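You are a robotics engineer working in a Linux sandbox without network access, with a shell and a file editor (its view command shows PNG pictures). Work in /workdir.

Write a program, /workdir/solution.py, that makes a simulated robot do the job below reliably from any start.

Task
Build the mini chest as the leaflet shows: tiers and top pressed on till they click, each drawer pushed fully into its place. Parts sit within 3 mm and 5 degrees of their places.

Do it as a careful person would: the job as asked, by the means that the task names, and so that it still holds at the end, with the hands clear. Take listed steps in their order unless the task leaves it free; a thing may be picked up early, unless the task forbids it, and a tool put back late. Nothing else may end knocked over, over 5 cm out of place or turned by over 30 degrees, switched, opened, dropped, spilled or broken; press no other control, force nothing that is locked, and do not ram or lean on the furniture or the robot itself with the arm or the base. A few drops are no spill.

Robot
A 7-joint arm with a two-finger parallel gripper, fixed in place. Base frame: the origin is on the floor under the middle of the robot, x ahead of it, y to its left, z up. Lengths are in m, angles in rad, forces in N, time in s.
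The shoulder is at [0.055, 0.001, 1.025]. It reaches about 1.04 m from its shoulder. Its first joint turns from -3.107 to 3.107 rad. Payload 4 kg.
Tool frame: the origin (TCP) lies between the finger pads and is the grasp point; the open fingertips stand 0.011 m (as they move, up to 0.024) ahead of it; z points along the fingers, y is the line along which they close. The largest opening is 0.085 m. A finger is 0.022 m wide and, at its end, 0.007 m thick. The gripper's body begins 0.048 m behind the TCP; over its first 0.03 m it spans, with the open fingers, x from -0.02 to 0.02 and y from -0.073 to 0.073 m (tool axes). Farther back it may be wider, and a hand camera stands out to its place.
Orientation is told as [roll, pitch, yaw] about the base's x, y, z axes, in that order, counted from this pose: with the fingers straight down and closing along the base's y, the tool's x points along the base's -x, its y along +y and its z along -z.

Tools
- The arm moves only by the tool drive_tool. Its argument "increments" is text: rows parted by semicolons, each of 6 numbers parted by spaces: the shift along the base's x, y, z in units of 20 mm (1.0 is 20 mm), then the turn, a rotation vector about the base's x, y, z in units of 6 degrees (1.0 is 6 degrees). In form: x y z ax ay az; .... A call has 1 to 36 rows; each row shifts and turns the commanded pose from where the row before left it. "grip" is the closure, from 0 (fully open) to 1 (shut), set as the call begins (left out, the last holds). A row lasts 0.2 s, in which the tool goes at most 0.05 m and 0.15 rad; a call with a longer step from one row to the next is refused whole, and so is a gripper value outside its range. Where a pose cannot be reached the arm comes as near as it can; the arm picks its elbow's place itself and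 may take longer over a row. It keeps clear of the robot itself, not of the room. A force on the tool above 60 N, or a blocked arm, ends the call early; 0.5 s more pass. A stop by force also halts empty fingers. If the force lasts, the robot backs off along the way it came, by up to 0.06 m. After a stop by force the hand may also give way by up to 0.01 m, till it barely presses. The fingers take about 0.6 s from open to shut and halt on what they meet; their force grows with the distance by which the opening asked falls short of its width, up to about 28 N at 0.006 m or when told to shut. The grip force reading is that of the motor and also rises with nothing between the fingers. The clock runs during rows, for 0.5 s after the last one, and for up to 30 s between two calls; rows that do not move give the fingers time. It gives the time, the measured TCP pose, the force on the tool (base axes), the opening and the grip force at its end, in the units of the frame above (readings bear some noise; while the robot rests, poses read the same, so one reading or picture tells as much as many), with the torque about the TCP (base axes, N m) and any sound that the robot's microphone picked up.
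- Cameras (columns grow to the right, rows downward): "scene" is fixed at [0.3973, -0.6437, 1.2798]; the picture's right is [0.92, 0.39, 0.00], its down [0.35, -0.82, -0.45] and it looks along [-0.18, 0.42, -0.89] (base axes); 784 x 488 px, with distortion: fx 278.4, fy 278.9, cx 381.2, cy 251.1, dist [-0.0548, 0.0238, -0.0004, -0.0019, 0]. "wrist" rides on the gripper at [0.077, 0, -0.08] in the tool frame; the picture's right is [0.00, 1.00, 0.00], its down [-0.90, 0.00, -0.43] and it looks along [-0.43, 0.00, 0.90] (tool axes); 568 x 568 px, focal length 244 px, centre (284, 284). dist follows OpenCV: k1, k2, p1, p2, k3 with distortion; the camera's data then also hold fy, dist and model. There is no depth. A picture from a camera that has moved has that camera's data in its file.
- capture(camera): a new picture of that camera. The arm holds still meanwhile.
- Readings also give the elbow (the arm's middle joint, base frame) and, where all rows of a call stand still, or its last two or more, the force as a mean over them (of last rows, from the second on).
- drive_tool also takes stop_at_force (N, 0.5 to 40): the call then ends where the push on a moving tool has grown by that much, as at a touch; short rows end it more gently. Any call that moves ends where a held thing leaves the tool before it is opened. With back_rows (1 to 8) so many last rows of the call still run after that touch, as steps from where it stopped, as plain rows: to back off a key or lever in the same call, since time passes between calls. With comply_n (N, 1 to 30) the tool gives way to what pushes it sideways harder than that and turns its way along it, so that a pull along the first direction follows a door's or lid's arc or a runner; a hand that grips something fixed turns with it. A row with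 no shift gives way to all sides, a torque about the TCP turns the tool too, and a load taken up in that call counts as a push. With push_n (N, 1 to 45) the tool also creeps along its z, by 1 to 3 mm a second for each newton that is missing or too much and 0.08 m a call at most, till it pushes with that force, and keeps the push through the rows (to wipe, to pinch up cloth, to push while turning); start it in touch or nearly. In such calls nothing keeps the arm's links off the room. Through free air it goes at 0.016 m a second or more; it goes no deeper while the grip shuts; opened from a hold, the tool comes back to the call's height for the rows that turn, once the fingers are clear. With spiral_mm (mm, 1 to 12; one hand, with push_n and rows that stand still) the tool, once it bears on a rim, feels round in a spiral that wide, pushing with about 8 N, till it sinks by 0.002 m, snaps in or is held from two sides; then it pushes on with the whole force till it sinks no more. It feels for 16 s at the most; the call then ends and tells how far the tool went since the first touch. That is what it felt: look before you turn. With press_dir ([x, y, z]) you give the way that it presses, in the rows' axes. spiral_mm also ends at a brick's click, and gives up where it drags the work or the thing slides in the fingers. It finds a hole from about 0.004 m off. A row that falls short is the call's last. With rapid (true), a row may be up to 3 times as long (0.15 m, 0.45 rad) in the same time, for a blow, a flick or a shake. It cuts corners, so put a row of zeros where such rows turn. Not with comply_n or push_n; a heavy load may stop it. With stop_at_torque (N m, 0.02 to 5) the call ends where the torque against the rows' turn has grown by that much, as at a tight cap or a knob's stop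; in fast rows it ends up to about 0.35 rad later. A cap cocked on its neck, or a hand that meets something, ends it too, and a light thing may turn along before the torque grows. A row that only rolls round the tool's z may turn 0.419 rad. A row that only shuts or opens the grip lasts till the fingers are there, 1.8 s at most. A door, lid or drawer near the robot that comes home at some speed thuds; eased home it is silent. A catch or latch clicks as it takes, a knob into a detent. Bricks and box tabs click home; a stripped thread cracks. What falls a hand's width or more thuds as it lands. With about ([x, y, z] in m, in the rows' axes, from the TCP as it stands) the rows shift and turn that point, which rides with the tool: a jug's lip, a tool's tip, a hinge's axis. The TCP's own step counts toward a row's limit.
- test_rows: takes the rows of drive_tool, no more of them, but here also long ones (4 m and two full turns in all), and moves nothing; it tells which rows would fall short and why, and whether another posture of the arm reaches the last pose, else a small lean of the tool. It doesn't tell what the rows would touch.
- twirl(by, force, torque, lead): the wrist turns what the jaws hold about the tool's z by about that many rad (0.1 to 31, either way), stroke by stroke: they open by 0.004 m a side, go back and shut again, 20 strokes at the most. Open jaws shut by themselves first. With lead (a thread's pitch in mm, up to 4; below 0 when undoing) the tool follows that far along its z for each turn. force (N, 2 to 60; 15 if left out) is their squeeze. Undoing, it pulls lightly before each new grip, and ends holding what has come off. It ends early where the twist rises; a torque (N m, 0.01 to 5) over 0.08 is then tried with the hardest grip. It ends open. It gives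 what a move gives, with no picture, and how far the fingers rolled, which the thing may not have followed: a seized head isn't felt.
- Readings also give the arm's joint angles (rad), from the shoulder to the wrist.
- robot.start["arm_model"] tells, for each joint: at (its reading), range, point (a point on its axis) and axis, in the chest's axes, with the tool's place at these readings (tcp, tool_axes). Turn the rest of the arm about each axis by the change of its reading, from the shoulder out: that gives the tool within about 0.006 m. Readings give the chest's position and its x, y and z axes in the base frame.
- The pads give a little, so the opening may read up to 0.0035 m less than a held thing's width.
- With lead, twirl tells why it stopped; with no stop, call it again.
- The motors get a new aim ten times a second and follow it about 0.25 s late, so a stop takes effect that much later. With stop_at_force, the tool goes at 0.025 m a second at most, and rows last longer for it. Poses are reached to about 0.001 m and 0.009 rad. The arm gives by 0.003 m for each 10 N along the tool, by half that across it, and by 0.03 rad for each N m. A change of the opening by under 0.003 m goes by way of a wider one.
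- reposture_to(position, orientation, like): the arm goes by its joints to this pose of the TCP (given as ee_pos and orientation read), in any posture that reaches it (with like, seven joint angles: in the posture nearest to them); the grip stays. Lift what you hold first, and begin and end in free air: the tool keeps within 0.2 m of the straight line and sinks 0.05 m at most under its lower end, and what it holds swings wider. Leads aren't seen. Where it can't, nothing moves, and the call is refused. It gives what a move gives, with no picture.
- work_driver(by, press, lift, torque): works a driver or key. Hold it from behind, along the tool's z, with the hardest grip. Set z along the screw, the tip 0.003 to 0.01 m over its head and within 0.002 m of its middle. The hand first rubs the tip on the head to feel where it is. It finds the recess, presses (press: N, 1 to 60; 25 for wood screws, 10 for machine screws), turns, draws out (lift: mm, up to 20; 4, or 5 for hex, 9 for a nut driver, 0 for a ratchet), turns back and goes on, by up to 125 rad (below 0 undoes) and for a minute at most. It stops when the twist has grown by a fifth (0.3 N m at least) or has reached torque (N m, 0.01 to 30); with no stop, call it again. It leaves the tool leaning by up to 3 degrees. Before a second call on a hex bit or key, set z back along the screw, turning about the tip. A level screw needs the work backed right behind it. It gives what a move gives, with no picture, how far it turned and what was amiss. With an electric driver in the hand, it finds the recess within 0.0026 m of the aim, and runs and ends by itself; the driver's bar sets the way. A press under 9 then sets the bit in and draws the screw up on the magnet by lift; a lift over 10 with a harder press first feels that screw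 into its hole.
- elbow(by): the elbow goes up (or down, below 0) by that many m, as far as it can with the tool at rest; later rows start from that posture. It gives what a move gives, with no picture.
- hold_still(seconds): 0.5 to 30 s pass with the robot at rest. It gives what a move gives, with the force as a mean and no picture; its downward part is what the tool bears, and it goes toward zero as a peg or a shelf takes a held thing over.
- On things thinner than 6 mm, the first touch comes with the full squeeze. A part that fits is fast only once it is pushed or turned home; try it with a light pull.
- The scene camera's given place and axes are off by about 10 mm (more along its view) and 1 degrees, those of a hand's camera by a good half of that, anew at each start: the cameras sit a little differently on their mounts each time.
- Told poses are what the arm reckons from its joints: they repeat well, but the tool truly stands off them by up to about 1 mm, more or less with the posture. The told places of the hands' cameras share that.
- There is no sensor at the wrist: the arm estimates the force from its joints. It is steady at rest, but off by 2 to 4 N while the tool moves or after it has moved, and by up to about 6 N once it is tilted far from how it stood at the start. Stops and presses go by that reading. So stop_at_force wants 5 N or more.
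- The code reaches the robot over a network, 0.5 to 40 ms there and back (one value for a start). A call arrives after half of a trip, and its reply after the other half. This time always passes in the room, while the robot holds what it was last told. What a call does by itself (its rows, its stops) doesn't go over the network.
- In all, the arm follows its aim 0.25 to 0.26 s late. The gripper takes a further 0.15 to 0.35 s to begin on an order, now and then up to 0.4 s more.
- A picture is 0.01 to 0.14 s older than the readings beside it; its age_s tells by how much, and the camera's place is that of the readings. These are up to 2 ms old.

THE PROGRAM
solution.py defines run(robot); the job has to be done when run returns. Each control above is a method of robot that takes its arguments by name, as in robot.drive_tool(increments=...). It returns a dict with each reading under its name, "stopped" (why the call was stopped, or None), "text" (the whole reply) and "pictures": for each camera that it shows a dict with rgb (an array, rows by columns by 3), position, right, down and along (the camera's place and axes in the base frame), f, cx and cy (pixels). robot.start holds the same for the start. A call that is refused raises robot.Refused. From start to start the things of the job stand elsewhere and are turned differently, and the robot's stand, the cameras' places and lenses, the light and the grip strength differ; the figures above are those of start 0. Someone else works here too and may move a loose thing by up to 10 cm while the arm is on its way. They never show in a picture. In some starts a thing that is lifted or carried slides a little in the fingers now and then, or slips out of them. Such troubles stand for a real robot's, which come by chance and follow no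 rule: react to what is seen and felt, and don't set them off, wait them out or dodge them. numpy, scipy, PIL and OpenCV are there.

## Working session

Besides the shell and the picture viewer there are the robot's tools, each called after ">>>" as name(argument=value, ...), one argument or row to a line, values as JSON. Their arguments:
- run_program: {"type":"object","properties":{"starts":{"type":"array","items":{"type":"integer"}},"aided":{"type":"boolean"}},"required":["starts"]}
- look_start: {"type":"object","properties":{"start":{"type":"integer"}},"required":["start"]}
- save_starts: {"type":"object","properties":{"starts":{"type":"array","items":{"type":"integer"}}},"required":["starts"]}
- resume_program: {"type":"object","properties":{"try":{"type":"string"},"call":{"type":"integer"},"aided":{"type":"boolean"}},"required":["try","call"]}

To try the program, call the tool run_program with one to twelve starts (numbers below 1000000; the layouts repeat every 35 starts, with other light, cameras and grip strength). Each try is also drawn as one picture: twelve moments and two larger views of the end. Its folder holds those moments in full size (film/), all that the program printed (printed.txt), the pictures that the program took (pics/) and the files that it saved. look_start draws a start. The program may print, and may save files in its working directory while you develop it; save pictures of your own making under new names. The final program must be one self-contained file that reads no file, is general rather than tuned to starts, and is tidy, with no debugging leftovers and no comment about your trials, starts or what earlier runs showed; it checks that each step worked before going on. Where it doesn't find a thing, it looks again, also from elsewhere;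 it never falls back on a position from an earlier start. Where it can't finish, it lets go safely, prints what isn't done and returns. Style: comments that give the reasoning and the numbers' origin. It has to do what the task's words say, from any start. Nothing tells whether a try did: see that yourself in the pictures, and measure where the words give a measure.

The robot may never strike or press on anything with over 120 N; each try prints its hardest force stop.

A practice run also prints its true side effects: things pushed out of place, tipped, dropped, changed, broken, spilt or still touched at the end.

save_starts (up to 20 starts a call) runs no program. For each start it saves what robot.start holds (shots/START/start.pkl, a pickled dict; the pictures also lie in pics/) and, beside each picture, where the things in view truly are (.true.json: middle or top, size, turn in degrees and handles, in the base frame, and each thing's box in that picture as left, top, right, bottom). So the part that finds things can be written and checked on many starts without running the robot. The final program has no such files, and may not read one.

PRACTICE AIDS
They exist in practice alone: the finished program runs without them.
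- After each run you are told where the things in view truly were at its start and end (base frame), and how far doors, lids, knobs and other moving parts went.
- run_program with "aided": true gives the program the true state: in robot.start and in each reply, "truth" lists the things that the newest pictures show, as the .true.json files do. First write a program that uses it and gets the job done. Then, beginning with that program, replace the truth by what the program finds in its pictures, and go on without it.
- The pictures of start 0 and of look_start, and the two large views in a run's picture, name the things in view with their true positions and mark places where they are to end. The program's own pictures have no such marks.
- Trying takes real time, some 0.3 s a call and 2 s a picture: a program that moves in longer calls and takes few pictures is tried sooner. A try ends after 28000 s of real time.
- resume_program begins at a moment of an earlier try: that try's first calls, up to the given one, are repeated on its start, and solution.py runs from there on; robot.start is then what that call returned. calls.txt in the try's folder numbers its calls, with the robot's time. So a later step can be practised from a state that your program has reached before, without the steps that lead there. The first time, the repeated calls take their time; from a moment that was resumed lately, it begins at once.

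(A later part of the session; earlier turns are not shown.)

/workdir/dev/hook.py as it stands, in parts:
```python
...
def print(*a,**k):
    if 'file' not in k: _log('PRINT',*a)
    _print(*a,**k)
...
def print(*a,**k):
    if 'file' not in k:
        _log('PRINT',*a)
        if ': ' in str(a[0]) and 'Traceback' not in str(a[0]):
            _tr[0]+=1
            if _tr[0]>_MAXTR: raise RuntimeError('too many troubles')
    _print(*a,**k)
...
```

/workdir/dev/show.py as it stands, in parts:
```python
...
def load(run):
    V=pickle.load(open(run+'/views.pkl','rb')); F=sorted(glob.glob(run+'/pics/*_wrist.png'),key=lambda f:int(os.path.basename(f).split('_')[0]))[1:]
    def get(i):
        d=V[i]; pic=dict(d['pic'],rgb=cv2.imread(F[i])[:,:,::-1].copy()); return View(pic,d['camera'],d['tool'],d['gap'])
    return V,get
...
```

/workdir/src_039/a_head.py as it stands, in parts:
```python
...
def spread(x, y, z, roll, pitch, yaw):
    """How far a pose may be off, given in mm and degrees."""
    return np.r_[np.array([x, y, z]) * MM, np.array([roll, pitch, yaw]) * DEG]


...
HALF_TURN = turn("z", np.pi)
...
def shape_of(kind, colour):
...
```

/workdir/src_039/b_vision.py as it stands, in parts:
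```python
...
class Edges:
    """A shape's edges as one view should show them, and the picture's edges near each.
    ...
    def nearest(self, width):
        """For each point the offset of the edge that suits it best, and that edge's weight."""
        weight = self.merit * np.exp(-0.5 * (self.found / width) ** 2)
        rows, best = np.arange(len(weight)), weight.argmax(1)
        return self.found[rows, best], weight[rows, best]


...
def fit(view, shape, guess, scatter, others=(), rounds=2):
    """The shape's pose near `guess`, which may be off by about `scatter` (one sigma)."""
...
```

View /workdir/runs/039_start75/film.png

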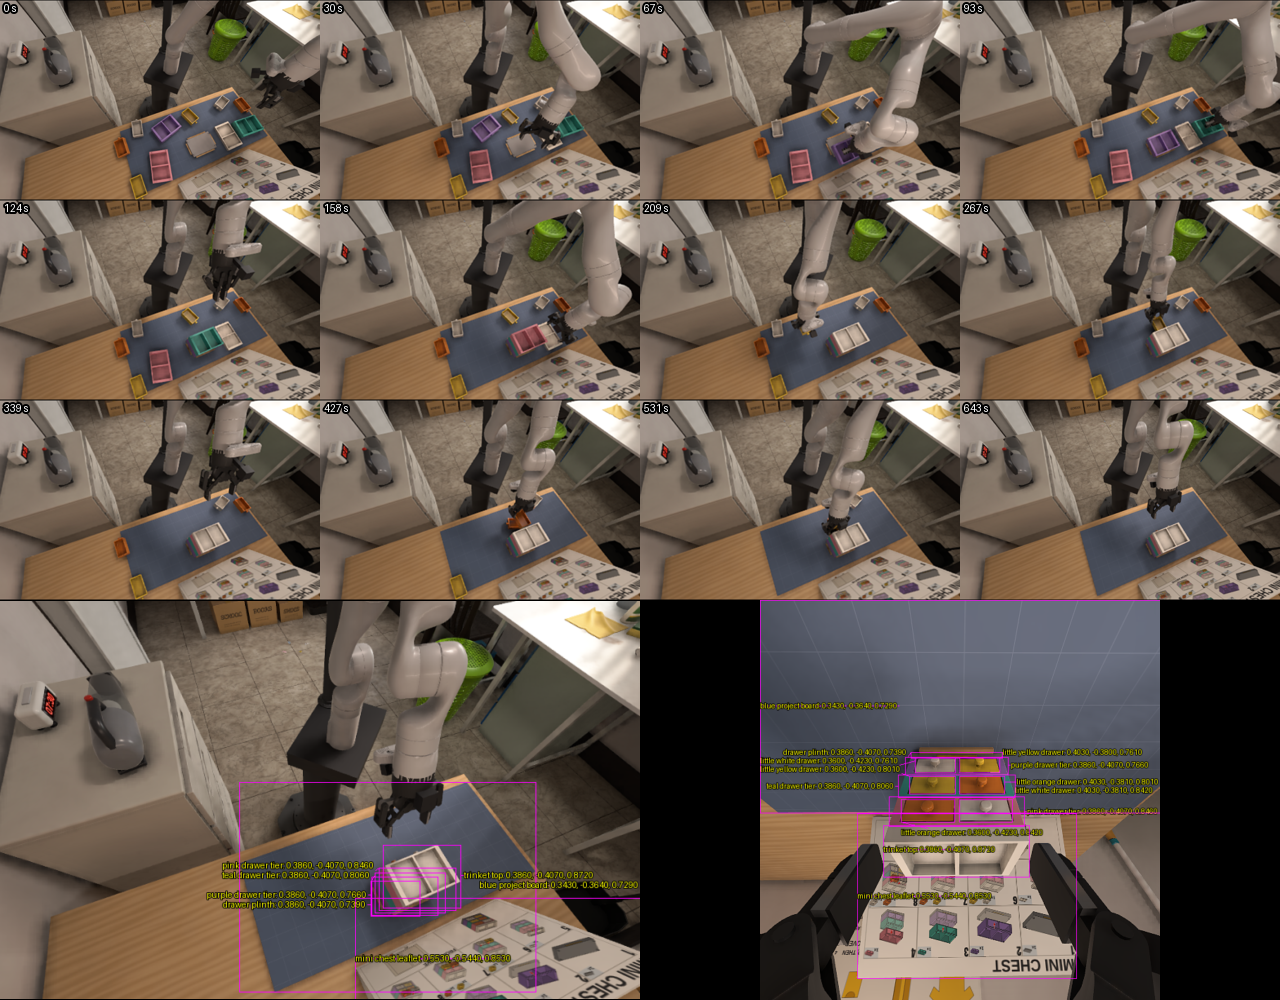

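```bash
cd /workdir; cat dev/show.py; cat dev/t41.py; for x in "82 101.3" "84 107.4" "75 464.1" "81 261.0" "82 348.2"; do set -- $x; echo == $x; grep -n -B7 -A14 "^ *$2 PRINT" runs/039_start$1/log.txt | cut -c1-200; done
```

```text
# usage: show.py RUN i,j,k cols scale
exec(open('/workdir/dev/util.py').read())
def load(run):
    V=pickle.load(open(run+'/views.pkl','rb')); F=sorted(glob.glob(run+'/pics/*_wrist.png'),key=lambda f:int(os.path.basename(f).split('_')[0]))[1:]
    def get(i):
        d=V[i]; pic=dict(d['pic'],rgb=cv2.imread(F[i])[:,:,::-1].copy()); return View(pic,d['camera'],d['tool'],d['gap'])
    return V,get
if __name__=='__main__':
    run=glob.glob('/workdir/runs/'+sys.argv[1]+'*')[0]; V,get=load(run); ims=[]; k=float(sys.argv[4]) if len(sys.argv)>4 else 1
    for i in map(int,sys.argv[2].split(',')):
        v=get(i); fits=V[i]['fits'] if len(sys.argv)<6 else []
        hid=lambda tag:[(s[0],T) for t,s,T,q in fits if t!=tag and t in('held','chest')]
        im=draw(v,[(Shape(*s),T,'%.2f'%q,hid(t)) for t,s,T,q in fits if q>.3],max(k,1),mask=False); cv2.putText(im,str(i),(5,25),0,.9,(0,0,255),2); ims.append(im)
    mont(ims,int(sys.argv[3]),'/workdir/dev/a.jpg',min(k,1))
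exec(open('/workdir/dev/show.py').read().split("if __name__")[0])
class B: pass
n=0
for run in sorted(glob.glob('runs/030_*')+glob.glob('runs/029_*')+['runs/027_start11','runs/036_start35'])[int(sys.argv[1])::2]:
    if not os.path.exists(run+'/views.pkl'): continue
    V,get=load(run); L=open(run+'/log.txt').read().split('\n')
    for l in L:
        w=l.split()
        if 'TAKE' in l: col,kind=w[2],w[3]; wd=int(l.split('grip w')[1].split()[0]); lean=float(l.split('lean')[1].split()[0]); fin='True' in l
        if len(w)==3 and w[1]=='view': vi=int(w[2])
        if 'held q' in l and fin:
            v=get(vi); rec=[T for t,s,T,q in V[vi]['fits'] if t=='held'][-1]
            G=[g for g in GR[kind] if g.final and abs(g.lean/DEG-lean)<.1] if 'GR' in globals() else None
            if G is None: GR={k:grips_for(k) for k in('tier','top','drawer')}; G=[g for g in GR[kind] if g.final and abs(g.lean/DEG-lean)<.1]
            g=min(G,key=lambda g:np.abs((v.tool@inverse(g.pose))[:3,3]-rec[:3,3]).sum()+(kind!='drawer')*np.abs((v.tool@inverse(g.pose))[:3,:3]-rec[:3,:3]).sum()*.001)
            b=B(); b.held=Part(kind,col); b.grip=g; b.in_hand=inverse(g.pose); f=Builder.find_held(b,v)
            o=offset(v.tool@b.in_hand,f.pose)/np.r_[[MM]*3,[DEG]*3]; n+=1
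            if np.abs(o[:3]).max()>4 or np.abs(o[3:]).max()>3 or f.quality<.55: print(run[5:],l[:6],col,kind,'q %.2f'%f.quality,np.round(o,1),'| was',l.split('held')[1].split('in chest')[0])
print(n)
== 82 101.3
107-  92.7   move 1 {'opening': 0.018, 'rest': 3} at [-315.9   74.1   79.5] err [ 0.3 -0.6  0.4] F [ 1.3 -1.9  0.2] gap 0.0178 q [-0.2 -0.1  1.2  1.2]   3.1s
108-  95.2   move 1 {'stop_at_force': 9} at [-331.7   74.5   36.6] err [-0.2  0.1 -0.2] F [-1.1 -1.8 -0.2] gap 0.0178 q [-0.2 -0.1  1.1  1.2]   2.8s
109-  97.0   move 1 {'opening': 0, 'rest': 3} at [-331.6   74.4   36.7] err [-0. -0.  0.] F [ 0.1 -1.2 -0.1] gap 0.0049 q [-0.2 -0.1  1.1  1.2]   4.3s
110-  97.0   test True 1.2s
111- 101.3   move 16 {'rest': 2} at [  3.5  31.7 121.8] err [0.4 0.3 0.3] F [-0.8 -0.8  0.8] gap 0.0049 q [-0.3  0.3  1.8  3. ]   10.0s
112- 101.3 view 10
113- 101.3     held q 0.76 vis 0.97 (-1.6 -6.0 -2.2 | 88.4 0.1 0.1) in chest (1.6 15.4 83.0 | 88.4 -0.0 -0.0) 0.93 0.76 0.33 0.18 0.93 0.93 0.93 0.93 0.35 0.23 0.36 0.29
114: 101.3 PRINT teal tier: the teal tier does not sit in the fingers as it was taken
115- 101.3 view 11
116- 101.3     held q 0.77 vis 0.97 (1.9 -3.1 -0.0 | 0.0 0.0 -0.2) in chest (3.5 15.3 79.9 | 88.4 0.2 -0.0) 0.77 0.38 0.43 0.29 0.13 0.17 0.75 0.43 0.23 0.07 0.45 0.93
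117- 101.3 PUT teal tier ['(30.0 -103.0 45.0 | 90.0 0.0 0.0)', '(150.0 -103.0 45.0 | 90.0 0.0 0.0)', '(-90.0 -125.0 45.0 | 90.0 0.0 0.0)', '(263.0 -126.0 45.0 | 90.0 0.0 -90.0)']
118- 101.3   test True 3.0s
119- 101.3   test True 0.2s
120- 101.3   test True 0.3s
121- 101.3   test True 0.3s
122- 106.3   move 8 {'rest': 2} at [ 29.1 -88.  132.7] err [-0.4 -0.1  0.4] F [-0.2 -1.6 -0.3] gap 0.0049 q [-0.4  0.3  1.4  2.9]   5.0s
123- 106.3 view 12
124- 106.3     held q 0.88 vis 0.54 (1.8 2.7 -5.9 | -88.7 -0.0 0.1) in chest (29.3 -97.4 96.2 | 1.2 -0.4 0.0) 0.49 0.41 0.34 0.39 0.35 0.23 0.49 0.36 0.17 0.17 0.28 0.88
125- 106.3 PRINT teal tier: the teal tier does not sit in the fingers as it was taken
126- 106.3 view 13
127- 106.3     held q 0.88 vis 0.54 (-0.0 0.0 -0.0 | 0.0 -0.0 0.0) in chest (29.3 -97.4 96.2 | 1.2 -0.4 0.0) 0.88 0.35 0.33 0.16 0.87 0.88 0.88 0.88 0.26 0.24 0.30 0.19
128- 106.3 PUT teal tier ['(30.0 -126.0 0.0 | 0.0 0.0 0.0)', '(30.0 -126.0 0.0 | 0.0 0.0 180.0)', '(150.0 -126.0 0.0 | 0.0 0.0 0.0)', '(150.0 -126.0 0.0 | 0.0 0.0 90.0)']
== 84 107.4
120-  99.2   move 1 {'opening': 0.018, 'rest': 3} at [-309.1   15.6   81.6] err [-0.8  0.5  0.5] F [ 0.7  1.4 -0.1] gap 0.0177 q [ 0.5 -0.4  1.  -0.2]   4.3s
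121- 101.8   move 1 {'stop_at_force': 9} at [-308.3   26.5   37.6] err [-0.1 -0.1  0. ] F [0.4 0.8 0. ] gap 0.0177 q [ 0.5 -0.4  0.9 -0.2]   4.5s
122- 103.5   move 1 {'opening': 0, 'rest': 3} at [-308.3   26.6   37.5] err [ 0.   0.  -0.1] F [-0.1  0.4  1.4] gap 0.0049 q [ 0.5 -0.4  0.9 -0.2]   6.0s
123- 103.5   test True 0.4s
124- 107.4   move 14 {'rest': 2} at [  0.4 -64.3 122. ] err [0.  0.4 0. ] F [-1.1  1.7 -0.1] gap 0.0049 q [ 0.4 -0.5  0.7  0.5]   9.1s
125- 107.4 view 10
126- 107.4     held q 0.63 vis 0.89 (3.7 5.5 2.4 | -91.4 -1.4 0.2) in chest (3.9 -55.5 87.4 | -91.5 -1.1 0.5) 0.83 0.63 0.38 0.39 0.41 0.83 0.83 0.83 0.83 0.28 0.63 0.54
127: 107.4 PRINT teal tier: the teal tier does not sit in the fingers as it was taken
128- 107.4 view 11
129- 107.4     held q 0.64 vis 0.90 (-0.5 1.1 -0.0 | 0.0 -0.0 -3.4) in chest (3.5 -55.5 86.2 | -91.5 -4.5 0.6) 0.64 0.62 0.39 0.59 0.35 0.52 0.51 0.48 0.17 0.26 0.57 0.83
130- 107.4 PUT teal tier ['(60.0 -125.0 45.0 | -90.0 0.0 180.0)', '(-293.0 -60.0 45.0 | -90.0 0.0 -90.0)']
131- 107.4   test True 2.3s
132- 107.4   test True 0.4s
133- 113.9   move 17 {'rest': 2} at [-303.6  -60.5  126.3] err [-0.1 -0.9  0.6] F [ 0.6  2.5 -0.4] gap 0.0049 q [ 1.  -0.6  1.5 -1.8]   10.5s
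134- 113.9 view 12
135- 113.9     held q 0.65 vis 0.90 (-0.2 1.1 -0.1 | -0.0 -0.1 -3.6) in chest (-293.1 -61.9 90.7 | -89.8 -0.2 -89.7) 0.65 0.65 0.65 0.33 0.37 0.56 0.65 0.55 0.15 0.23 0.42 0.83
136- 117.4   move 2 {'stop_at_force': 6} at [-303.2  -59.3   80.1] err [ 0.2  0.2 -0.1] F [0.6 1.1 0.5] gap 0.0049 q [ 1.  -0.6  1.4 -1.8]   7.8s
137- 119.1   move 1 {'opening': 0.018, 'rest': 3} at [-303.3  -59.3   80.2] err [0.  0.2 0.1] F [-1.2  0.6  1.7] gap 0.018 q [ 1.  -0.6  1.4 -1.8]   3.6s
138- 120.2   move 1 {} at [-316.1  -63.8  123.1] err [ 0.  -0.8 -0.1] F [0.2 0.8 0.2] gap 0.018 q [ 1.  -0.6  1.5 -1.8]   1.5s
139- 120.2   test True 1.2s
140- 124.9   move 19 {'opening': 0.085, 'rest': 2} at [-330.2 -156.4  221. ] err [-0.3 -0.1  1. ] F [ 0.6  1.3 -0.3] gap 0.0853 q [ 0.6 -0.4  1.4 -0.2]   6.7s
141- 124.9 view 13
== 75 464.1
443- 461.3   test True 0.2s
444- 461.3   test True 0.2s
445- 461.3   test True 0.3s
446- 461.3   test True 0.2s
447- 464.1   move 8 {'rest': 2} at [348.8  -9.2  76.1] err [ 0.1 -0.  -0.2] F [-0.1 -1.7 -2.5] gap 0.0026 q [-0.1  0.1  1.  -0.5]   4.7s
448- 464.1 view 48
449- 464.1     held q 0.86 vis 0.51 (-0.5 -0.1 0.5 | 0.3 0.2 179.9) in chest (331.5 28.5 44.9 | 0.3 0.1 30.0) 0.81 0.53 0.51 0.44 0.46 0.81 0.81 0.81 0.37 0.62 0.67 0.49 0.89 0.86
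450: 464.1 PRINT right drawer of row 2: the yellow drawer does not sit in the fingers as it was taken
451- 464.1 view 49
452- 464.1     held q 0.86 vis 0.51 (0.0 -0.0 0.1 | -0.1 0.0 0.0) in chest (331.5 28.4 45.0 | 0.2 0.1 30.0) 0.86 0.46 0.48 0.29 0.46 0.86 0.86 0.86 0.55 0.49 0.60 0.47 0.89 0.82
453- 464.1 PUT yellow drawer ['(330.0 28.0 0.0 | 0.0 0.0 0.0)', '(300.0 28.0 0.0 | 0.0 0.0 90.0)', '(330.0 28.0 0.0 | 0.0 0.0 -90.0)', '(300.0 -60.0 0.0 | 0.0 0.0 30.0)']
454- 464.1   test True 1.5s
455- 464.1   test True 0.2s
456- 464.1   test True 0.2s
457- 464.1   test True 0.2s
458- 468.0   move 7 {'rest': 2} at [318.2 -96.6  76. ] err [0.1 0.2 0.1] F [ 0.4  0.2 -1.5] gap 0.0026 q [-0.1  0.1  0.8 -0.4]   3.1s
459- 468.0 view 50
460- 468.0     held q 0.87 vis 0.51 (0.0 -0.0 0.0 | -0.1 0.0 0.0) in chest (301.2 -59.2 44.9 | 0.0 0.2 30.1) 0.87 0.42 0.43 0.38 0.47 0.69 0.88 0.88 0.42 0.54 0.57 0.55 0.89 0.82
461- 471.1   move 2 {'stop_at_force': 6} at [318.6 -96.   32.1] err [0.4 0.9 1.7] F [ 2.1 -0.1  1.6] gap 0.0026 q [-0.1  0.2  0.7 -0.5]   4.7s
462- 472.8   move 1 {'opening': 0.016, 'rest': 3} at [318.1 -96.9  30.2] err [-0.3 -0.5 -1. ] F [ 0.1  0.1 -0.9] gap 0.0158 q [-0.1  0.2  0.7 -0.5]   3.1s
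463- 473.9   move 1 {} at [314.1 -99.   74.5] err [-0.3 -0.2 -0.5] F [-0.2  0.1 -0.2] gap 0.0158 q [-0.1  0.2  0.8 -0.5]   1.2s
464- 473.9   test True 0.2s
== 81 261.0
240- 258.3   test True 1.1s
241- 258.3   test True 0.3s
242- 258.3   test True 0.4s
243- 258.3   test True 0.3s
244- 261.0   move 7 {'rest': 2} at [-371.1 -166.2   77.6] err [-0.   0.1  0.4] F [-1.6 -1.3 -0.9] gap 0.0029 q [-0.4  0.2  0.9  2.2]   4.4s
245- 261.0 view 24
246- 261.0     held q 0.89 vis 0.49 (0.0 0.2 0.1 | 0.4 0.3 179.8) in chest (-330.4 -168.0 44.3 | 0.8 0.6 -90.8) 0.82 0.55 0.55 0.48 0.45 0.82 0.82 0.82 0.41 0.46 0.64 0.45 0.92 0.89
247: 261.0 PRINT left drawer of row 1: the yellow drawer does not sit in the fingers as it was taken
248- 261.0 view 25
249- 261.0     held q 0.89 vis 0.49 (-0.0 0.0 -0.0 | 0.0 -0.0 -0.0) in chest (-330.4 -168.0 44.3 | 0.9 0.6 -90.8) 0.89 0.52 0.51 0.48 0.35 0.42 0.89 0.89 0.27 0.34 0.64 0.44 0.92 0.82
250- 261.0 PUT yellow drawer ['(-300.0 -170.0 0.0 | 0.0 0.0 -90.0)', '(-330.0 -170.0 0.0 | 0.0 0.0 90.0)', '(-180.0 -170.0 0.0 | 0.0 0.0 -90.0)', '(-330.0 -170.0 0.0 | 0.0 0.0 180.0)']
251- 261.0   test True 1.5s
252- 261.0   test True 0.4s
253- 261.0   test True 0.2s
254- 261.0   test True 0.3s
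255- 264.6   move 5 {'rest': 2} at [-340.3 -166.1   77.1] err [ 0.3 -0.2 -0. ] F [-2.  -2.3 -0.8] gap 0.0029 q [-0.4  0.2  0.9  2.3]   3.5s
256- 264.6 view 26
257- 264.6     held q 0.88 vis 0.49 (-0.0 0.1 -0.1 | 0.0 -0.0 0.0) in chest (-300.0 -168.0 43.1 | -0.0 -0.0 -90.2) 0.88 0.46 0.46 0.46 0.38 0.88 0.88 0.88 0.57 0.39 0.56 0.46 0.89 0.79
258- 267.6   move 2 {'stop_at_force': 6} at [-340.9 -165.2   33.6] err [-0.2  0.7  1.9] F [-1.1 -3.3  1.2] gap 0.0029 q [-0.4  0.3  0.8  2.3]   4.3s
259- 269.8   move 1 {'opening': 0.016, 'rest': 3} at [-340.9 -165.4   33.7] err [-0.1  0.2  1. ] F [-1.2 -2.5 -2.4] gap 0.0158 q [-0.4  0.3  0.8  2.3]   2.9s
260- 270.9   move 1 {} at [-340.7 -157.6   76.8] err [-0.  -0.  -1.2] F [-2.6 -1.8 -2.1] gap 0.0158 q [-0.4  0.2  0.9  2.3]   1.3s
261- 270.9   test True 0.2s
== 82 348.2
346- 345.7   test True 0.2s
347- 345.7   test True 0.3s
348- 345.7   test True 0.3s
349- 345.7   test True 0.2s
350- 348.2   move 6 {'rest': 2} at [259.3  48.1  76.2] err [-0.   0.6 -0.2] F [-0.1 -1.6  1.4] gap 0.0028 q [-0.   0.   1.   0.3]   2.4s
351- 348.2 view 38
352- 348.2     held q 0.83 vis 0.49 (0.5 0.5 0.7 | 0.1 -0.4 -179.9) in chest (300.0 49.2 44.4 | 0.3 -0.5 -89.8) 0.77 0.49 0.40 0.47 0.43 0.77 0.77 0.77 0.29 0.58 0.57 0.48 0.77 0.83
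353: 348.2 PRINT right drawer of row 2: the yellow drawer does not sit in the fingers as it was taken
354- 348.2 view 39
355- 348.2     held q 0.83 vis 0.49 (0.0 0.1 -0.2 | 0.1 0.1 0.1) in chest (300.2 49.2 44.2 | 0.4 -0.4 -89.8) 0.83 0.42 0.43 0.41 0.38 0.83 0.83 0.83 0.72 0.32 0.54 0.52 0.78 0.77
356- 348.2 PUT yellow drawer ['(300.0 50.0 0.0 | 0.0 0.0 -90.0)', '(300.0 50.0 0.0 | 0.0 0.0 0.0)', '(300.0 28.0 0.0 | 0.0 0.0 180.0)', '(300.0 50.0 0.0 | 0.0 0.0 90.0)']
357- 348.2   test True 1.7s
358- 348.2   test True 0.2s
359- 348.2   test True 0.3s
360- 348.2   test True 0.3s
361- 351.9   move 5 {'rest': 2} at [259.   47.6  75.6] err [-0.5  0.2 -0.2] F [-1.8 -2.6  0.2] gap 0.0028 q [-0.   0.   1.   0.3]   2.3s
362- 351.9 view 40
363- 351.9     held q 0.83 vis 0.49 (0.1 0.2 -0.2 | 0.2 0.1 0.1) in chest (299.7 48.5 43.4 | 0.2 -0.0 -90.2) 0.83 0.42 0.43 0.42 0.40 0.82 0.82 0.82 0.70 0.42 0.54 0.39 0.77 0.75
364- 355.1   move 2 {'stop_at_force': 6} at [260.3  47.6  32.1] err [0.8 0.2 1.7] F [-1.   0.   2.7] gap 0.0028 q [-0.1  0.   0.9  0.3]   5.1s
365- 356.6   move 1 {'opening': 0.016, 'rest': 3} at [259.4  47.5  30.1] err [-0.5 -0.1 -1.1] F [-0.2  0.2 -0.4] gap 0.0161 q [-0.1  0.   0.9  0.3]   2.6s
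366- 357.7   move 1 {} at [260.2  42.9  74.8] err [ 0.4 -0.5 -0.1] F [-0.6 -1.6 -0.2] gap 0.0161 q [-0.1  0.   1.   0.3]   1.0s
367- 357.7   test True 0.3s
```

```bash
cd /workdir; export OMP_NUM_THREADS=1; python3 dev/show.py 039_start82 10,12,38 3 1; cp dev/a.jpg dev/a1.jpg; python3 dev/show.py 039_start84 10,12,13 3 1; python3 -c "
import cv2,numpy as np
a=cv2.imread('dev/a1.jpg');b=cv2.imread('dev/a.jpg');cv2.imwrite('dev/a.jpg',np.vstack([a,b]))"
```

```text
(no output)
```

View /workdir/dev/a.jpg

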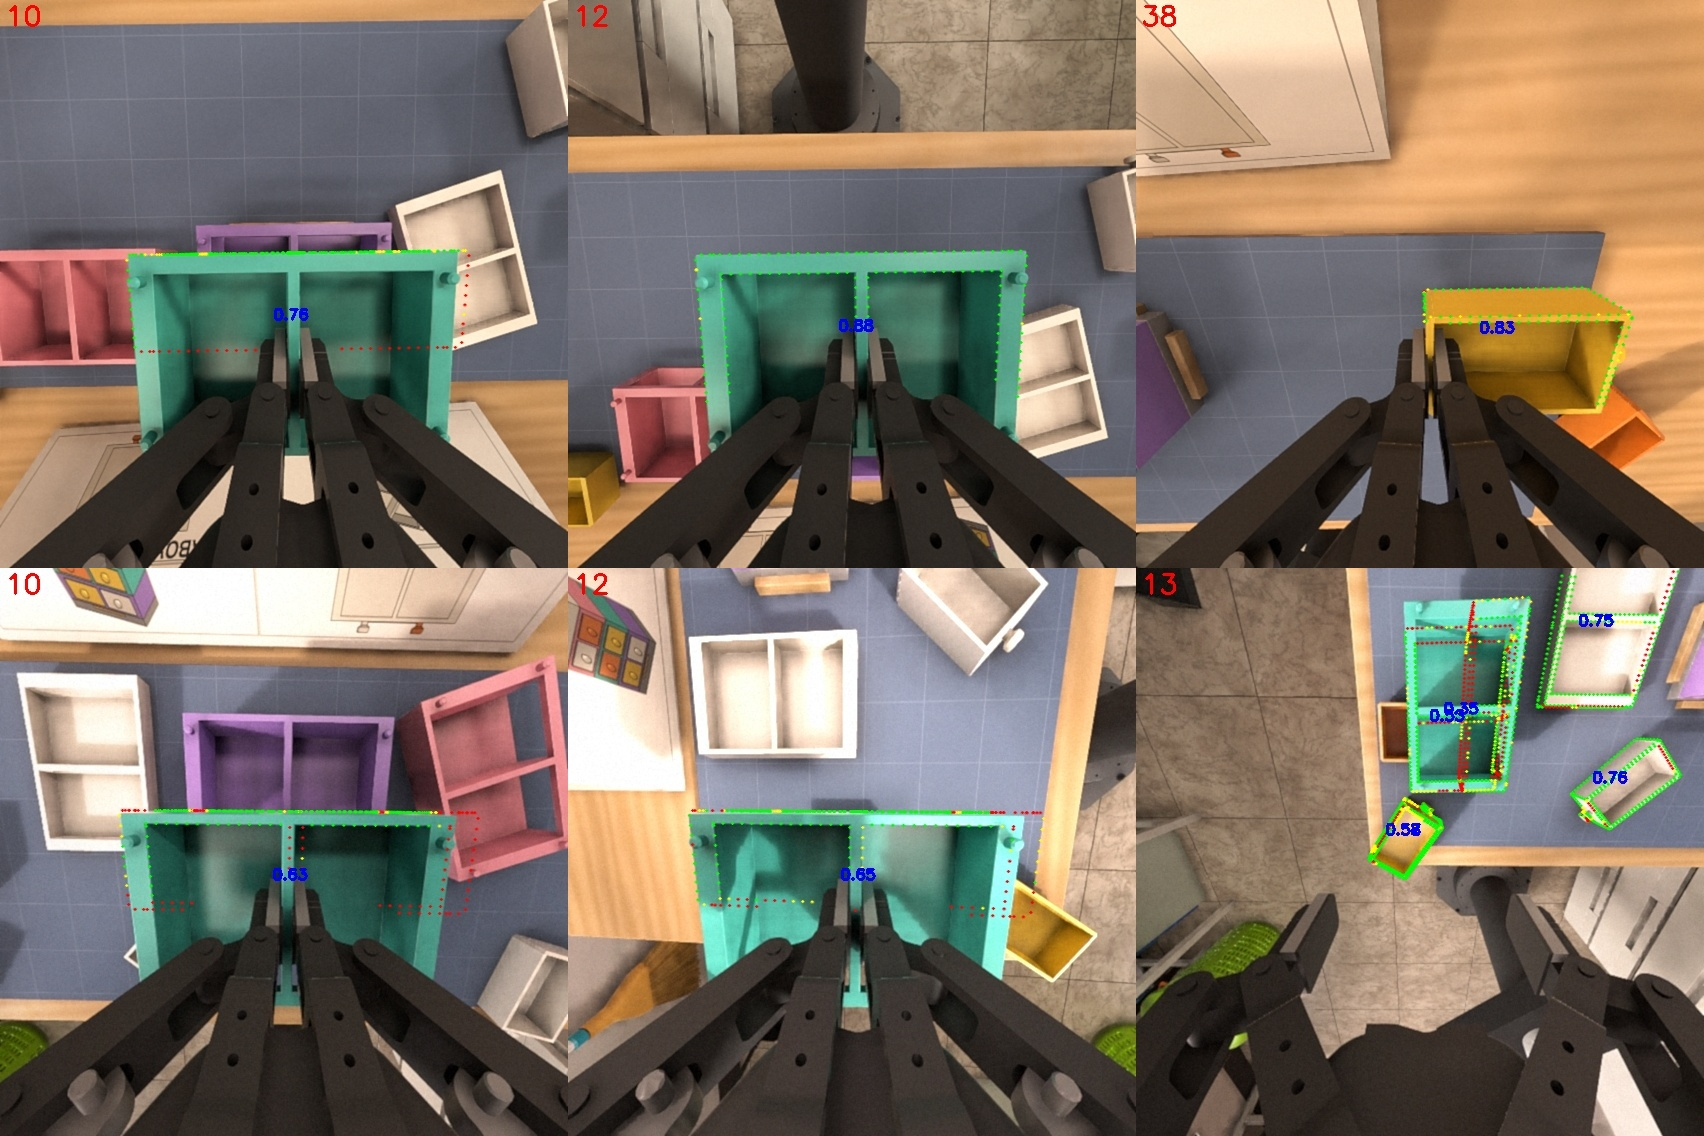

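```bash
cd /workdir; export OMP_NUM_THREADS=1; ls runs | tr '\n' ' '; du -sh runs; grep -E "view|meas orange|TAKE|PRINT|TRUTH|DROPPED" runs/037_start34/log.txt | cut -c1-190 | head -70
```

```text
002_start1 004_start1 005_start1 006_start1 007_start1 008_start1 009_start1 010_start1 011_start1 012_start1 012_start2 013_start1 013_start2 013_start3 013_start4 014_start1 014_start2 014_start3 014_start4 014_start5 014_start6 015_start4 016_start4 017_start4 018_start4 019_start4 020_start4 021_start4 022_start5 023_start6 024_start10 024_start11 024_start12 024_start13 024_start14 024_start15 024_start16 024_start2 024_start5 024_start7 024_start8 024_start9 025_start8 026_start11 026_start13 026_start16 026_start17 026_start18 026_start19 026_start20 026_start21 026_start24 026_start25 026_start26 026_start9 027_start0 027_start11 027_start17 027_start19 027_start22 027_start9 028_start22 029_start23 029_start27 029_start28 029_start29 029_start30 029_start31 029_start32 029_start33 029_start34 029_start9 030_start1 030_start10 030_start28 030_start3 030_start31 030_start34 030_start4 030_start6 031_start34 032_start34 033_start34 034_start34 035_start34 036_start35 036_start37 036_start40 036_start42 037_start34 038_start35 038_start42 039_start70 039_start72 039_start75 039_start77 039_start78 039_start81 039_start82 039_start83 039_start84 039_start85 2.6G	runs
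 428.8 view 0
 447.8 DROPPED (-183.3 -116.2 65.9 | -138.2 -4.9 146.8)
 447.8 TRUTH after drop [('whi', array([-16., -82.,  15.]), 0, None), ('ora', array([-211., -152.,   15.]), 180, None), ('ora', array([ 216., -161.,   15.]), 0, None)]
 465.3 view 1
 465.3     meas orange drawer q 0.12 vis 1.00 fill 0.56 (-213.2 -126.7 30.1 | 180.0 0.0 59.9) search
 465.3     meas orange drawer q 0.10 vis 1.00 fill 0.55 (-179.2 -146.4 30.2 | -180.0 -0.0 59.7) search
 465.3     meas orange drawer q 0.11 vis 1.00 fill 0.49 (-188.4 -114.6 30.8 | -179.9 -0.0 149.8) search
 465.3     meas orange drawer q 0.21 vis 1.00 fill 0.73 (-202.9 -156.9 23.6 | -178.3 -0.9 -12.5) search
 471.8 view 2
 471.8     meas orange drawer q 0.69 vis 0.74 fill 0.95 (217.1 -165.1 -0.2 | -0.1 -0.0 -175.3) 
 471.8     meas orange drawer q 0.69 vis 0.74 fill 0.95 (217.1 -165.1 -0.2 | -0.1 -0.0 -175.3) 
 475.5 view 3
 475.5     meas orange drawer q 0.78 vis 1.00 fill 0.98 (216.8 -164.9 -0.0 | -0.0 0.0 -175.1) 
 475.5     meas orange drawer q 0.11 vis 0.50 fill 0.81 (388.2 285.0 30.1 | -180.0 0.0 -44.3) search
 475.5     meas orange drawer q 0.26 vis 0.75 fill 0.78 (238.4 149.0 133.6 | -120.4 6.2 10.3) search
 475.5     meas orange drawer q 0.26 vis 0.88 fill 0.78 (230.1 133.0 139.3 | -116.6 0.3 3.2) search
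 475.5     meas orange drawer q 0.25 vis 0.94 fill 0.77 (229.7 132.3 139.9 | 116.5 -0.1 -177.1) search
 481.4 view 4
 481.4     meas orange drawer q 0.74 vis 0.79 fill 0.97 (216.8 -165.0 -0.0 | 0.0 0.0 -175.3) 
 481.4     meas orange drawer q 0.26 vis 1.00 fill 0.81 (405.1 -0.1 30.1 | 179.8 0.0 -179.1) search
 481.4     meas orange drawer q 0.23 vis 1.00 fill 0.79 (404.5 -44.2 30.6 | 179.7 0.0 -178.1) search
 485.4 view 5
 485.4     meas orange drawer q 0.77 vis 1.00 fill 0.93 (-207.4 -146.7 30.5 | -179.9 0.8 149.7) search
 485.4     meas orange drawer q 0.12 vis 1.00 fill 0.58 (-188.9 -115.4 29.9 | 180.0 0.5 150.0) search
 485.4     meas orange drawer q 0.15 vis 1.00 fill 0.65 (-225.4 -178.4 30.0 | 180.0 0.6 150.0) search
 485.4 TAKE orange drawer (-207.4 -146.7 30.5 | -179.9 0.8 149.7) grip w 54 lean -130.0 final False
 491.5 view 6
 491.5     meas orange drawer q 0.82 vis 1.00 fill 0.98 (-206.4 -147.6 30.5 | 180.0 0.1 -30.2) 
 491.5 PRINT x0: the orange drawer lies otherwise than it seemed
 501.3 TAKE orange drawer (-206.4 -147.6 30.5 | 180.0 0.1 -30.2) grip w 54 lean 140.0 final False
 508.2 view 7
 508.2     meas orange drawer q 0.65 vis 1.00 fill 0.79 (-207.5 -146.1 30.5 | -179.8 -0.3 149.5) 
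 508.2     meas orange drawer q 0.65 vis 1.00 fill 0.79 (-207.5 -146.1 30.5 | -179.8 -0.4 149.5) 
 508.2 PRINT x0: the orange drawer lies otherwise than it seemed
 508.2 TAKE orange drawer (-207.5 -146.1 30.5 | -179.8 -0.4 149.5) grip w 54 lean -130.0 final False
 513.2 view 8
 513.2     meas orange drawer q 0.77 vis 1.00 fill 0.97 (-207.3 -147.0 30.7 | 179.9 0.2 -30.1) 
 513.2 PRINT x0: the orange drawer lies otherwise than it seemed
 520.6 view 9
 520.6     meas orange drawer q 0.77 vis 1.00 fill 0.96 (-208.5 -147.6 31.8 | -180.0 0.0 149.7) search
 520.6     meas orange drawer q 0.18 vis 1.00 fill 0.65 (-228.5 -181.9 30.8 | 179.9 -0.0 149.8) search
 520.6     meas orange drawer q 0.10 vis 1.00 fill 0.51 (-189.3 -114.1 32.0 | -175.5 5.1 150.2) search
 526.1 view 10
 526.1     meas orange drawer q 0.82 vis 1.00 fill 0.98 (217.0 -165.6 0.3 | 0.0 0.0 -175.2) search
 526.1     meas orange drawer q 0.10 vis 1.00 fill 0.53 (214.0 -129.0 0.5 | -0.0 -0.0 4.9) search
 526.1     meas orange drawer q 0.39 vis 1.00 fill 0.87 (219.3 -193.2 0.1 | -0.0 0.0 -175.4) search
 530.4 view 11
 530.4 TAKE orange drawer (-208.5 -147.6 31.8 | -180.0 0.0 149.7) grip w 54 lean -130.0 final False
 538.9 view 12
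 538.9     meas orange drawer q 0.80 vis 1.00 fill 0.96 (-207.7 -146.7 30.8 | 180.0 0.1 -30.1) 
 538.9 PRINT x0: the orange drawer lies otherwise than it seemed
 538.9 TAKE orange drawer (-207.7 -146.7 30.8 | 180.0 0.1 -30.1) grip w 54 lean 140.0 final False
 544.0 view 13
 544.0     meas orange drawer q 0.66 vis 1.00 fill 0.78 (-207.6 -146.0 30.6 | -179.7 -0.2 149.6) 
 544.0     meas orange drawer q 0.67 vis 1.00 fill 0.78 (-207.6 -146.0 30.6 | -179.6 -0.2 149.6) 
 544.0 PRINT x0: the orange drawer lies otherwise than it seemed
 544.0 TAKE orange drawer (-207.6 -146.0 30.6 | -179.6 -0.2 149.6) grip w 54 lean -130.0 final False
 549.2 view 14
 549.2     meas orange drawer q 0.79 vis 1.00 fill 0.96 (-207.5 -146.8 30.7 | 179.9 0.1 -30.2) 
 549.2 PRINT x0: the orange drawer lies otherwise than it seemed
 549.2 TAKE orange drawer (-207.5 -146.8 30.7 | 179.9 0.1 -30.2) grip w 54 lean 140.0 final False
 554.3 view 15
 554.3     meas orange drawer q 0.66 vis 1.00 fill 0.79 (-207.6 -145.9 30.5 | -179.8 -0.2 149.5) 
 554.3     meas orange drawer q 0.65 vis 1.00 fill 0.79 (-207.6 -145.9 30.5 | -179.8 -0.2 149.5) 
 554.3 PRINT x0: the orange drawer lies otherwise than it seemed
 561.6 view 16
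 561.6     meas orange drawer q 0.79 vis 1.00 fill 0.98 (-208.2 -148.0 31.7 | -179.9 0.0 149.7) search
 561.6     meas orange drawer q 0.17 vis 1.00 fill 0.64 (-229.2 -183.2 30.8 | 179.9 -0.0 148.9) search
 561.6     meas orange drawer q 0.08 vis 1.00 fill 0.51 (-189.7 -116.2 30.5 | 179.9 -0.0 -30.3) search
 567.1 view 17
```

```bash
cd /workdir; export OMP_NUM_THREADS=1; python3 dev/show.py 037_start34 1,5,6,7,9,12 3 1
```

```text
(no output)
```

View /workdir/dev/a.jpg

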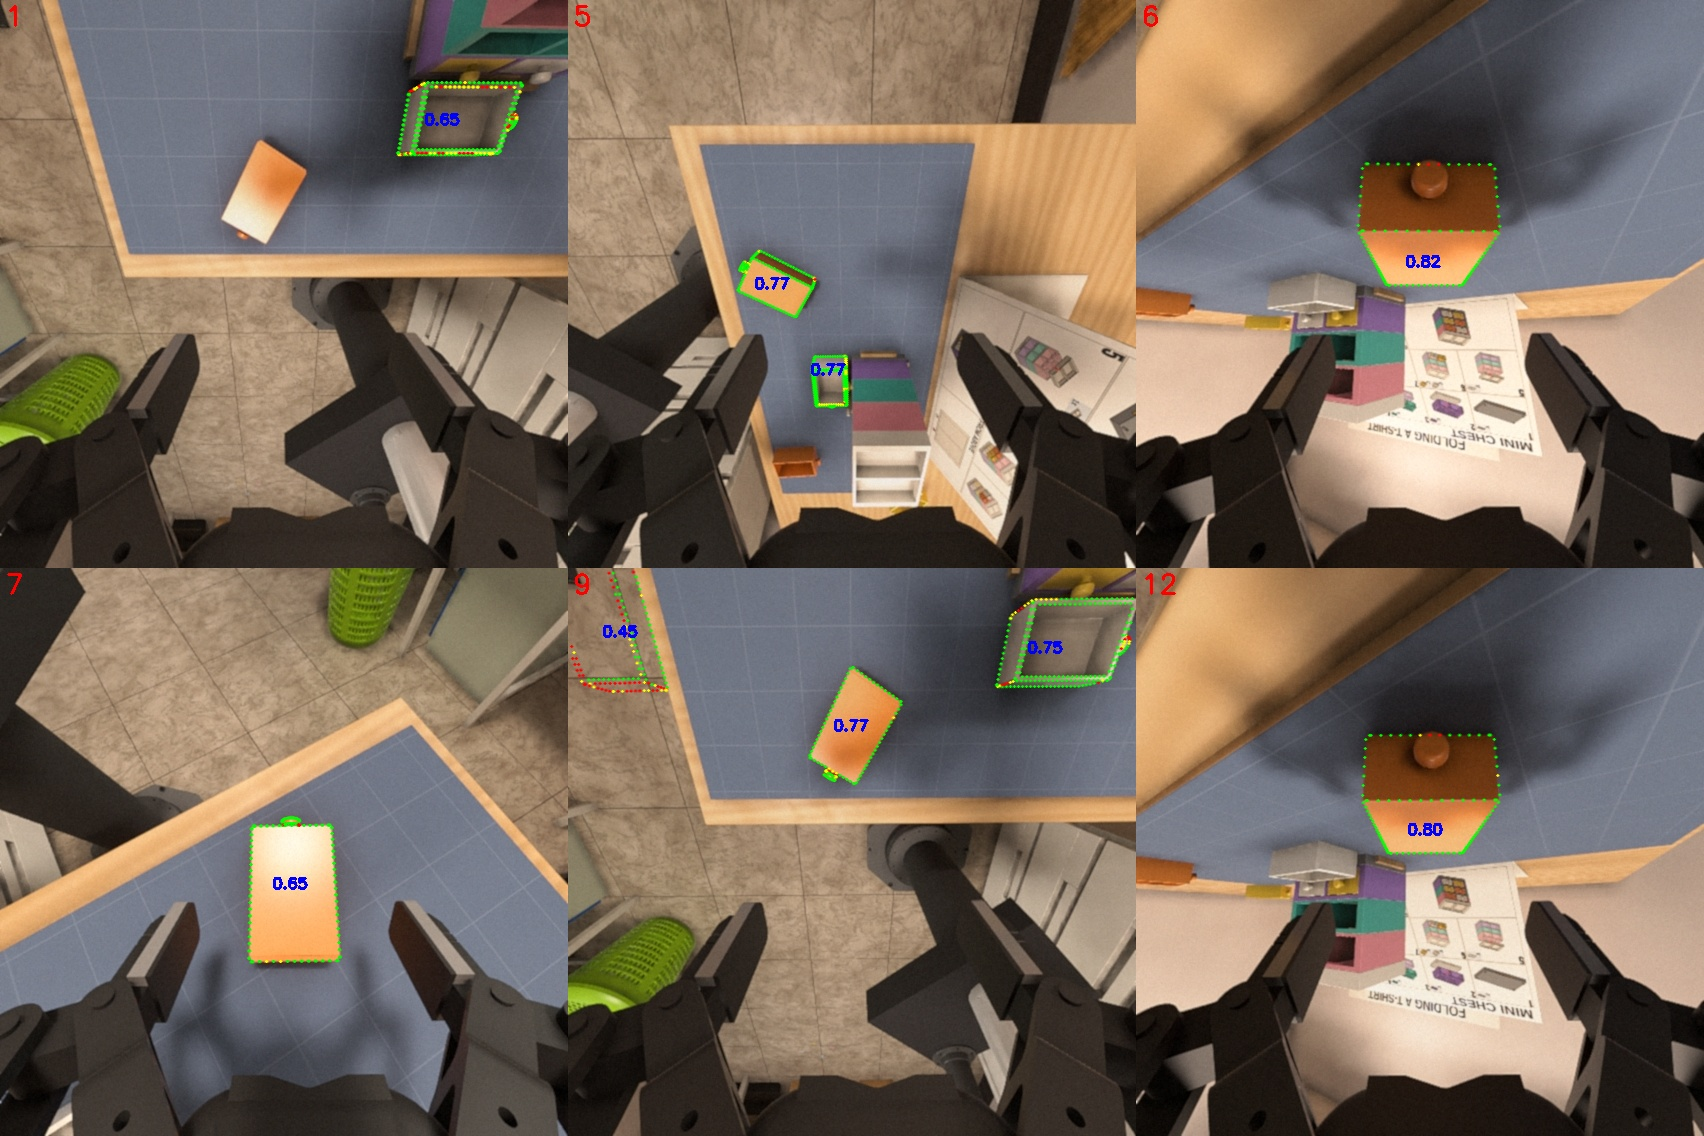

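```bash
cd /workdir; export OMP_NUM_THREADS=1; cat > dev/t42.py <<'E'
# collects edge data for flip decisions
exec(open('/workdir/dev/show.py').read().split("if __name__")[0])
out=[]
runs=sorted(glob.glob('runs/030_*')+glob.glob('runs/039_*')+glob.glob('runs/029_*')+['runs/037_start34','runs/035_start34','runs/034_start34'])[int(sys.argv[1])::2]
for run in runs:
    if not os.path.exists(run+'/views.pkl'): continue
    V,get=load(run); recs=[]
    for i,d in enumerate(V):
        best={}
        for t,s,T,q in d['fits']:
            if ('drawer' in t or 'tier' in t) and q>.62:
                k=(t,)+tuple(np.round(T[:2,3]/.03)); 
                if k not in best or best[k][2]<q: best[k]=(t,T,q)
        recs+=[(i,)+b for b in best.values()]
    cache={}
    for i,t,T,q in recs:
        same=[(j,T2) for j,t2,T2,q2 in recs if t2==t and np.linalg.norm(T2[:3,3]-T[:3,3])<.008 and abs(T2[:3,1]@T[:3,1])>.98 and T2[:3,2]@T[:3,2]>.9]
        vote=sum(np.sign(T2[:3,1]@T[:3,1]) for j,T2 in same)
        if '037' in run and 'orange' in t and T[2,2]<0: vote=3*np.sign(T[:3,1]@[T2 for j,t2,T2,q2 in recs if j==5 and t2==t][0][:3,1])
        if abs(vote)<2: continue
        if i not in cache: cache={i:get(i)}
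        v=cache[i]; c,k=t.split(); S=shape_of(k,c)
        others=[(shape_of(*t2.split()[::-1]).bounds[None],T2) for j,t2,T2,q2 in recs if j==i and np.linalg.norm(T2[:3,3]-T[:3,3])>.03]
        if vote<0: T=T@HALF_TURN
        a=fit(v,S,T,spread(2,2,1,.5,.5,1),others,rounds=1).pose; b=fit(v,S,T@HALF_TURN,spread(2,2,1,.5,.5,1),others,rounds=1).pose
        E=[]
        for P in (a,b@HALF_TURN,b,a@HALF_TURN):
            e=Edges(v,S,P,others,3); f,w=e.nearest(1.); E.append((e.points,e.pixels,e.normals,f,w))
        out.append((run,i,t,vote,a,np.linalg.norm(a[:3,3]-v.camera[:3,3]),E,len(S.points)))
pickle.dump(out,open('dev/flip%s.pkl'%sys.argv[1],'wb')); print(len(out))
E
time (python3 dev/t42.py 0 & python3 dev/t42.py 1; wait)
```

```text
782
790
real	1m53.335s
user	3m36.702s
sys	0m1.293s
```

```bash
cd /workdir; export OMP_NUM_THREADS=1; cat > dev/t43.py <<'E'
import pickle,numpy as np
D=pickle.load(open('dev/flip0.pkl','rb'))+pickle.load(open('dev/flip1.pkl','rb'))
def crowd(px,n,along,across):
    d=px[:,None]-px[None]; a=np.abs((d*n[:,None]).sum(2)); r=np.linalg.norm(d,axis=2)
    return ((a<across)&(r<along)).sum(1)
def score(e,base,mode):
    pts,px,n,f,w=e
    if mode is None: return (w-base).sum()
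    return ((w-base)/crowd(px,n,*mode)).sum()
for mode in (None,(6,1.5),(4,1.5),(4,9),(6,9)):
  for base in (.15,.25,.35):
    for kind in ('drawer','tier'):
        m=np.array([max(score(e,base,mode) for e in E[:2])-max(score(e,base,mode) for e in E[2:]) for run,i,t,vote,a,dist,E,N in D if kind in t])
        s=np.median(m)
        print(mode,base,kind,len(m),'median %.1f'%s,'neg',(m<0).sum(),'<-.05s',(m<-.05*s).sum(),'<-.1s',(m<-.1*s).sum(),'<-.2s',(m<-.2*s).sum(),'<.1s',(m<.1*s).sum(),'<.2s',(m<.2*s).sum(),'worst',np.round(np.sort(m)[:4]/s,2))
E
python3 dev/t43.py
```

```text
None 0.15 drawer 1154 median 12.8 neg 45 <-.05s 36 <-.1s 32 <-.2s 20 <.1s 82 <.2s 121 worst [-0.83 -0.79 -0.73 -0.71]
None 0.15 tier 418 median 66.7 neg 35 <-.05s 32 <-.1s 24 <-.2s 14 <.1s 54 <.2s 65 worst [-0.49 -0.45 -0.43 -0.42]
None 0.25 drawer 1154 median 11.4 neg 30 <-.05s 25 <-.1s 22 <-.2s 17 <.1s 44 <.2s 69 worst [-0.95 -0.94 -0.82 -0.62]
None 0.25 tier 418 median 65.0 neg 37 <-.05s 30 <-.1s 24 <-.2s 14 <.1s 47 <.2s 62 worst [-0.54 -0.51 -0.47 -0.42]
None 0.35 drawer 1154 median 10.3 neg 37 <-.05s 35 <-.1s 31 <-.2s 23 <.1s 49 <.2s 65 worst [-1.08 -1.07 -0.92 -0.83]
None 0.35 tier 418 median 63.6 neg 32 <-.05s 29 <-.1s 25 <-.2s 14 <.1s 42 <.2s 57 worst [-0.63 -0.63 -0.45 -0.4 ]
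(6, 1.5) 0.15 drawer 1154 median 2.0 neg 37 <-.05s 28 <-.1s 22 <-.2s 17 <.1s 76 <.2s 108 worst [-0.83 -0.81 -0.8  -0.73]
(6, 1.5) 0.15 tier 418 median 15.9 neg 33 <-.05s 26 <-.1s 25 <-.2s 15 <.1s 37 <.2s 45 worst [-0.95 -0.74 -0.63 -0.52]
(6, 1.5) 0.25 drawer 1154 median 2.0 neg 38 <-.05s 30 <-.1s 26 <-.2s 16 <.1s 52 <.2s 81 worst [-0.95 -0.92 -0.85 -0.74]
(6, 1.5) 0.25 tier 418 median 16.3 neg 33 <-.05s 27 <-.1s 24 <-.2s 16 <.1s 36 <.2s 45 worst [-0.76 -0.59 -0.51 -0.5 ]
(6, 1.5) 0.35 drawer 1154 median 1.9 neg 47 <-.05s 42 <-.1s 35 <-.2s 23 <.1s 55 <.2s 72 worst [-1.1  -1.01 -0.89 -0.8 ]
(6, 1.5) 0.35 tier 418 median 16.5 neg 31 <-.05s 29 <-.1s 27 <-.2s 19 <.1s 34 <.2s 42 worst [-0.6  -0.6  -0.56 -0.55]
(4, 1.5) 0.15 drawer 1154 median 2.8 neg 39 <-.05s 31 <-.1s 25 <-.2s 15 <.1s 72 <.2s 112 worst [-0.75 -0.73 -0.59 -0.58]
(4, 1.5) 0.15 tier 418 median 23.3 neg 32 <-.05s 27 <-.1s 20 <-.2s 16 <.1s 37 <.2s 45 worst [-1.27 -0.84 -0.6  -0.59]
(4, 1.5) 0.25 drawer 1154 median 2.8 neg 40 <-.05s 34 <-.1s 25 <-.2s 15 <.1s 60 <.2s 84 worst [-0.87 -0.83 -0.81 -0.69]
(4, 1.5) 0.25 tier 418 median 23.6 neg 30 <-.05s 28 <-.1s 24 <-.2s 13 <.1s 38 <.2s 46 worst [-1.01 -0.77 -0.7  -0.66]
(4, 1.5) 0.35 drawer 1154 median 2.6 neg 48 <-.05s 42 <-.1s 38 <-.2s 24 <.1s 57 <.2s 73 worst [-1.34 -1.12 -1.11 -1.07]
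(4, 1.5) 0.35 tier 418 median 24.0 neg 30 <-.05s 29 <-.1s 24 <-.2s 16 <.1s 33 <.2s 44 worst [-0.93 -0.83 -0.76 -0.58]
(4, 9) 0.15 drawer 1154 median 2.3 neg 48 <-.05s 34 <-.1s 27 <-.2s 18 <.1s 77 <.2s 113 worst [-1.01 -0.89 -0.76 -0.68]
(4, 9) 0.15 tier 418 median 18.3 neg 33 <-.05s 31 <-.1s 25 <-.2s 20 <.1s 39 <.2s 44 worst [-1.47 -0.94 -0.73 -0.7 ]
(4, 9) 0.25 drawer 1154 median 2.2 neg 43 <-.05s 35 <-.1s 29 <-.2s 17 <.1s 67 <.2s 90 worst [-1.21 -1.   -0.97 -0.79]
(4, 9) 0.25 tier 418 median 18.6 neg 32 <-.05s 29 <-.1s 28 <-.2s 18 <.1s 35 <.2s 40 worst [-1.14 -1.   -0.86 -0.71]
(4, 9) 0.35 drawer 1154 median 2.1 neg 50 <-.05s 42 <-.1s 36 <-.2s 24 <.1s 61 <.2s 82 worst [-1.5  -1.49 -1.3  -1.25]
(4, 9) 0.35 tier 418 median 18.8 neg 31 <-.05s 28 <-.1s 26 <-.2s 19 <.1s 36 <.2s 40 worst [-1.07 -1.01 -0.88 -0.83]
(6, 9) 0.15 drawer 1154 median 1.0 neg 62 <-.05s 47 <-.1s 36 <-.2s 22 <.1s 100 <.2s 125 worst [-1.4  -0.96 -0.87 -0.74]
(6, 9) 0.15 tier 418 median 9.9 neg 32 <-.05s 28 <-.1s 24 <-.2s 21 <.1s 39 <.2s 45 worst [-1.15 -1.   -0.68 -0.61]
(6, 9) 0.25 drawer 1154 median 1.1 neg 59 <-.05s 48 <-.1s 38 <-.2s 28 <.1s 89 <.2s 117 worst [-1.6  -1.27 -0.82 -0.82]
(6, 9) 0.25 tier 418 median 10.1 neg 29 <-.05s 27 <-.1s 25 <-.2s 17 <.1s 38 <.2s 42 worst [-0.93 -0.82 -0.78 -0.76]
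(6, 9) 0.35 drawer 1154 median 1.1 neg 70 <-.05s 56 <-.1s 49 <-.2s 36 <.1s 86 <.2s 108 worst [-1.81 -1.59 -1.27 -1.21]
(6, 9) 0.35 tier 418 median 10.1 neg 31 <-.05s 29 <-.1s 24 <-.2s 18 <.1s 36 <.2s 40 worst [-0.95 -0.84 -0.84 -0.71]
```

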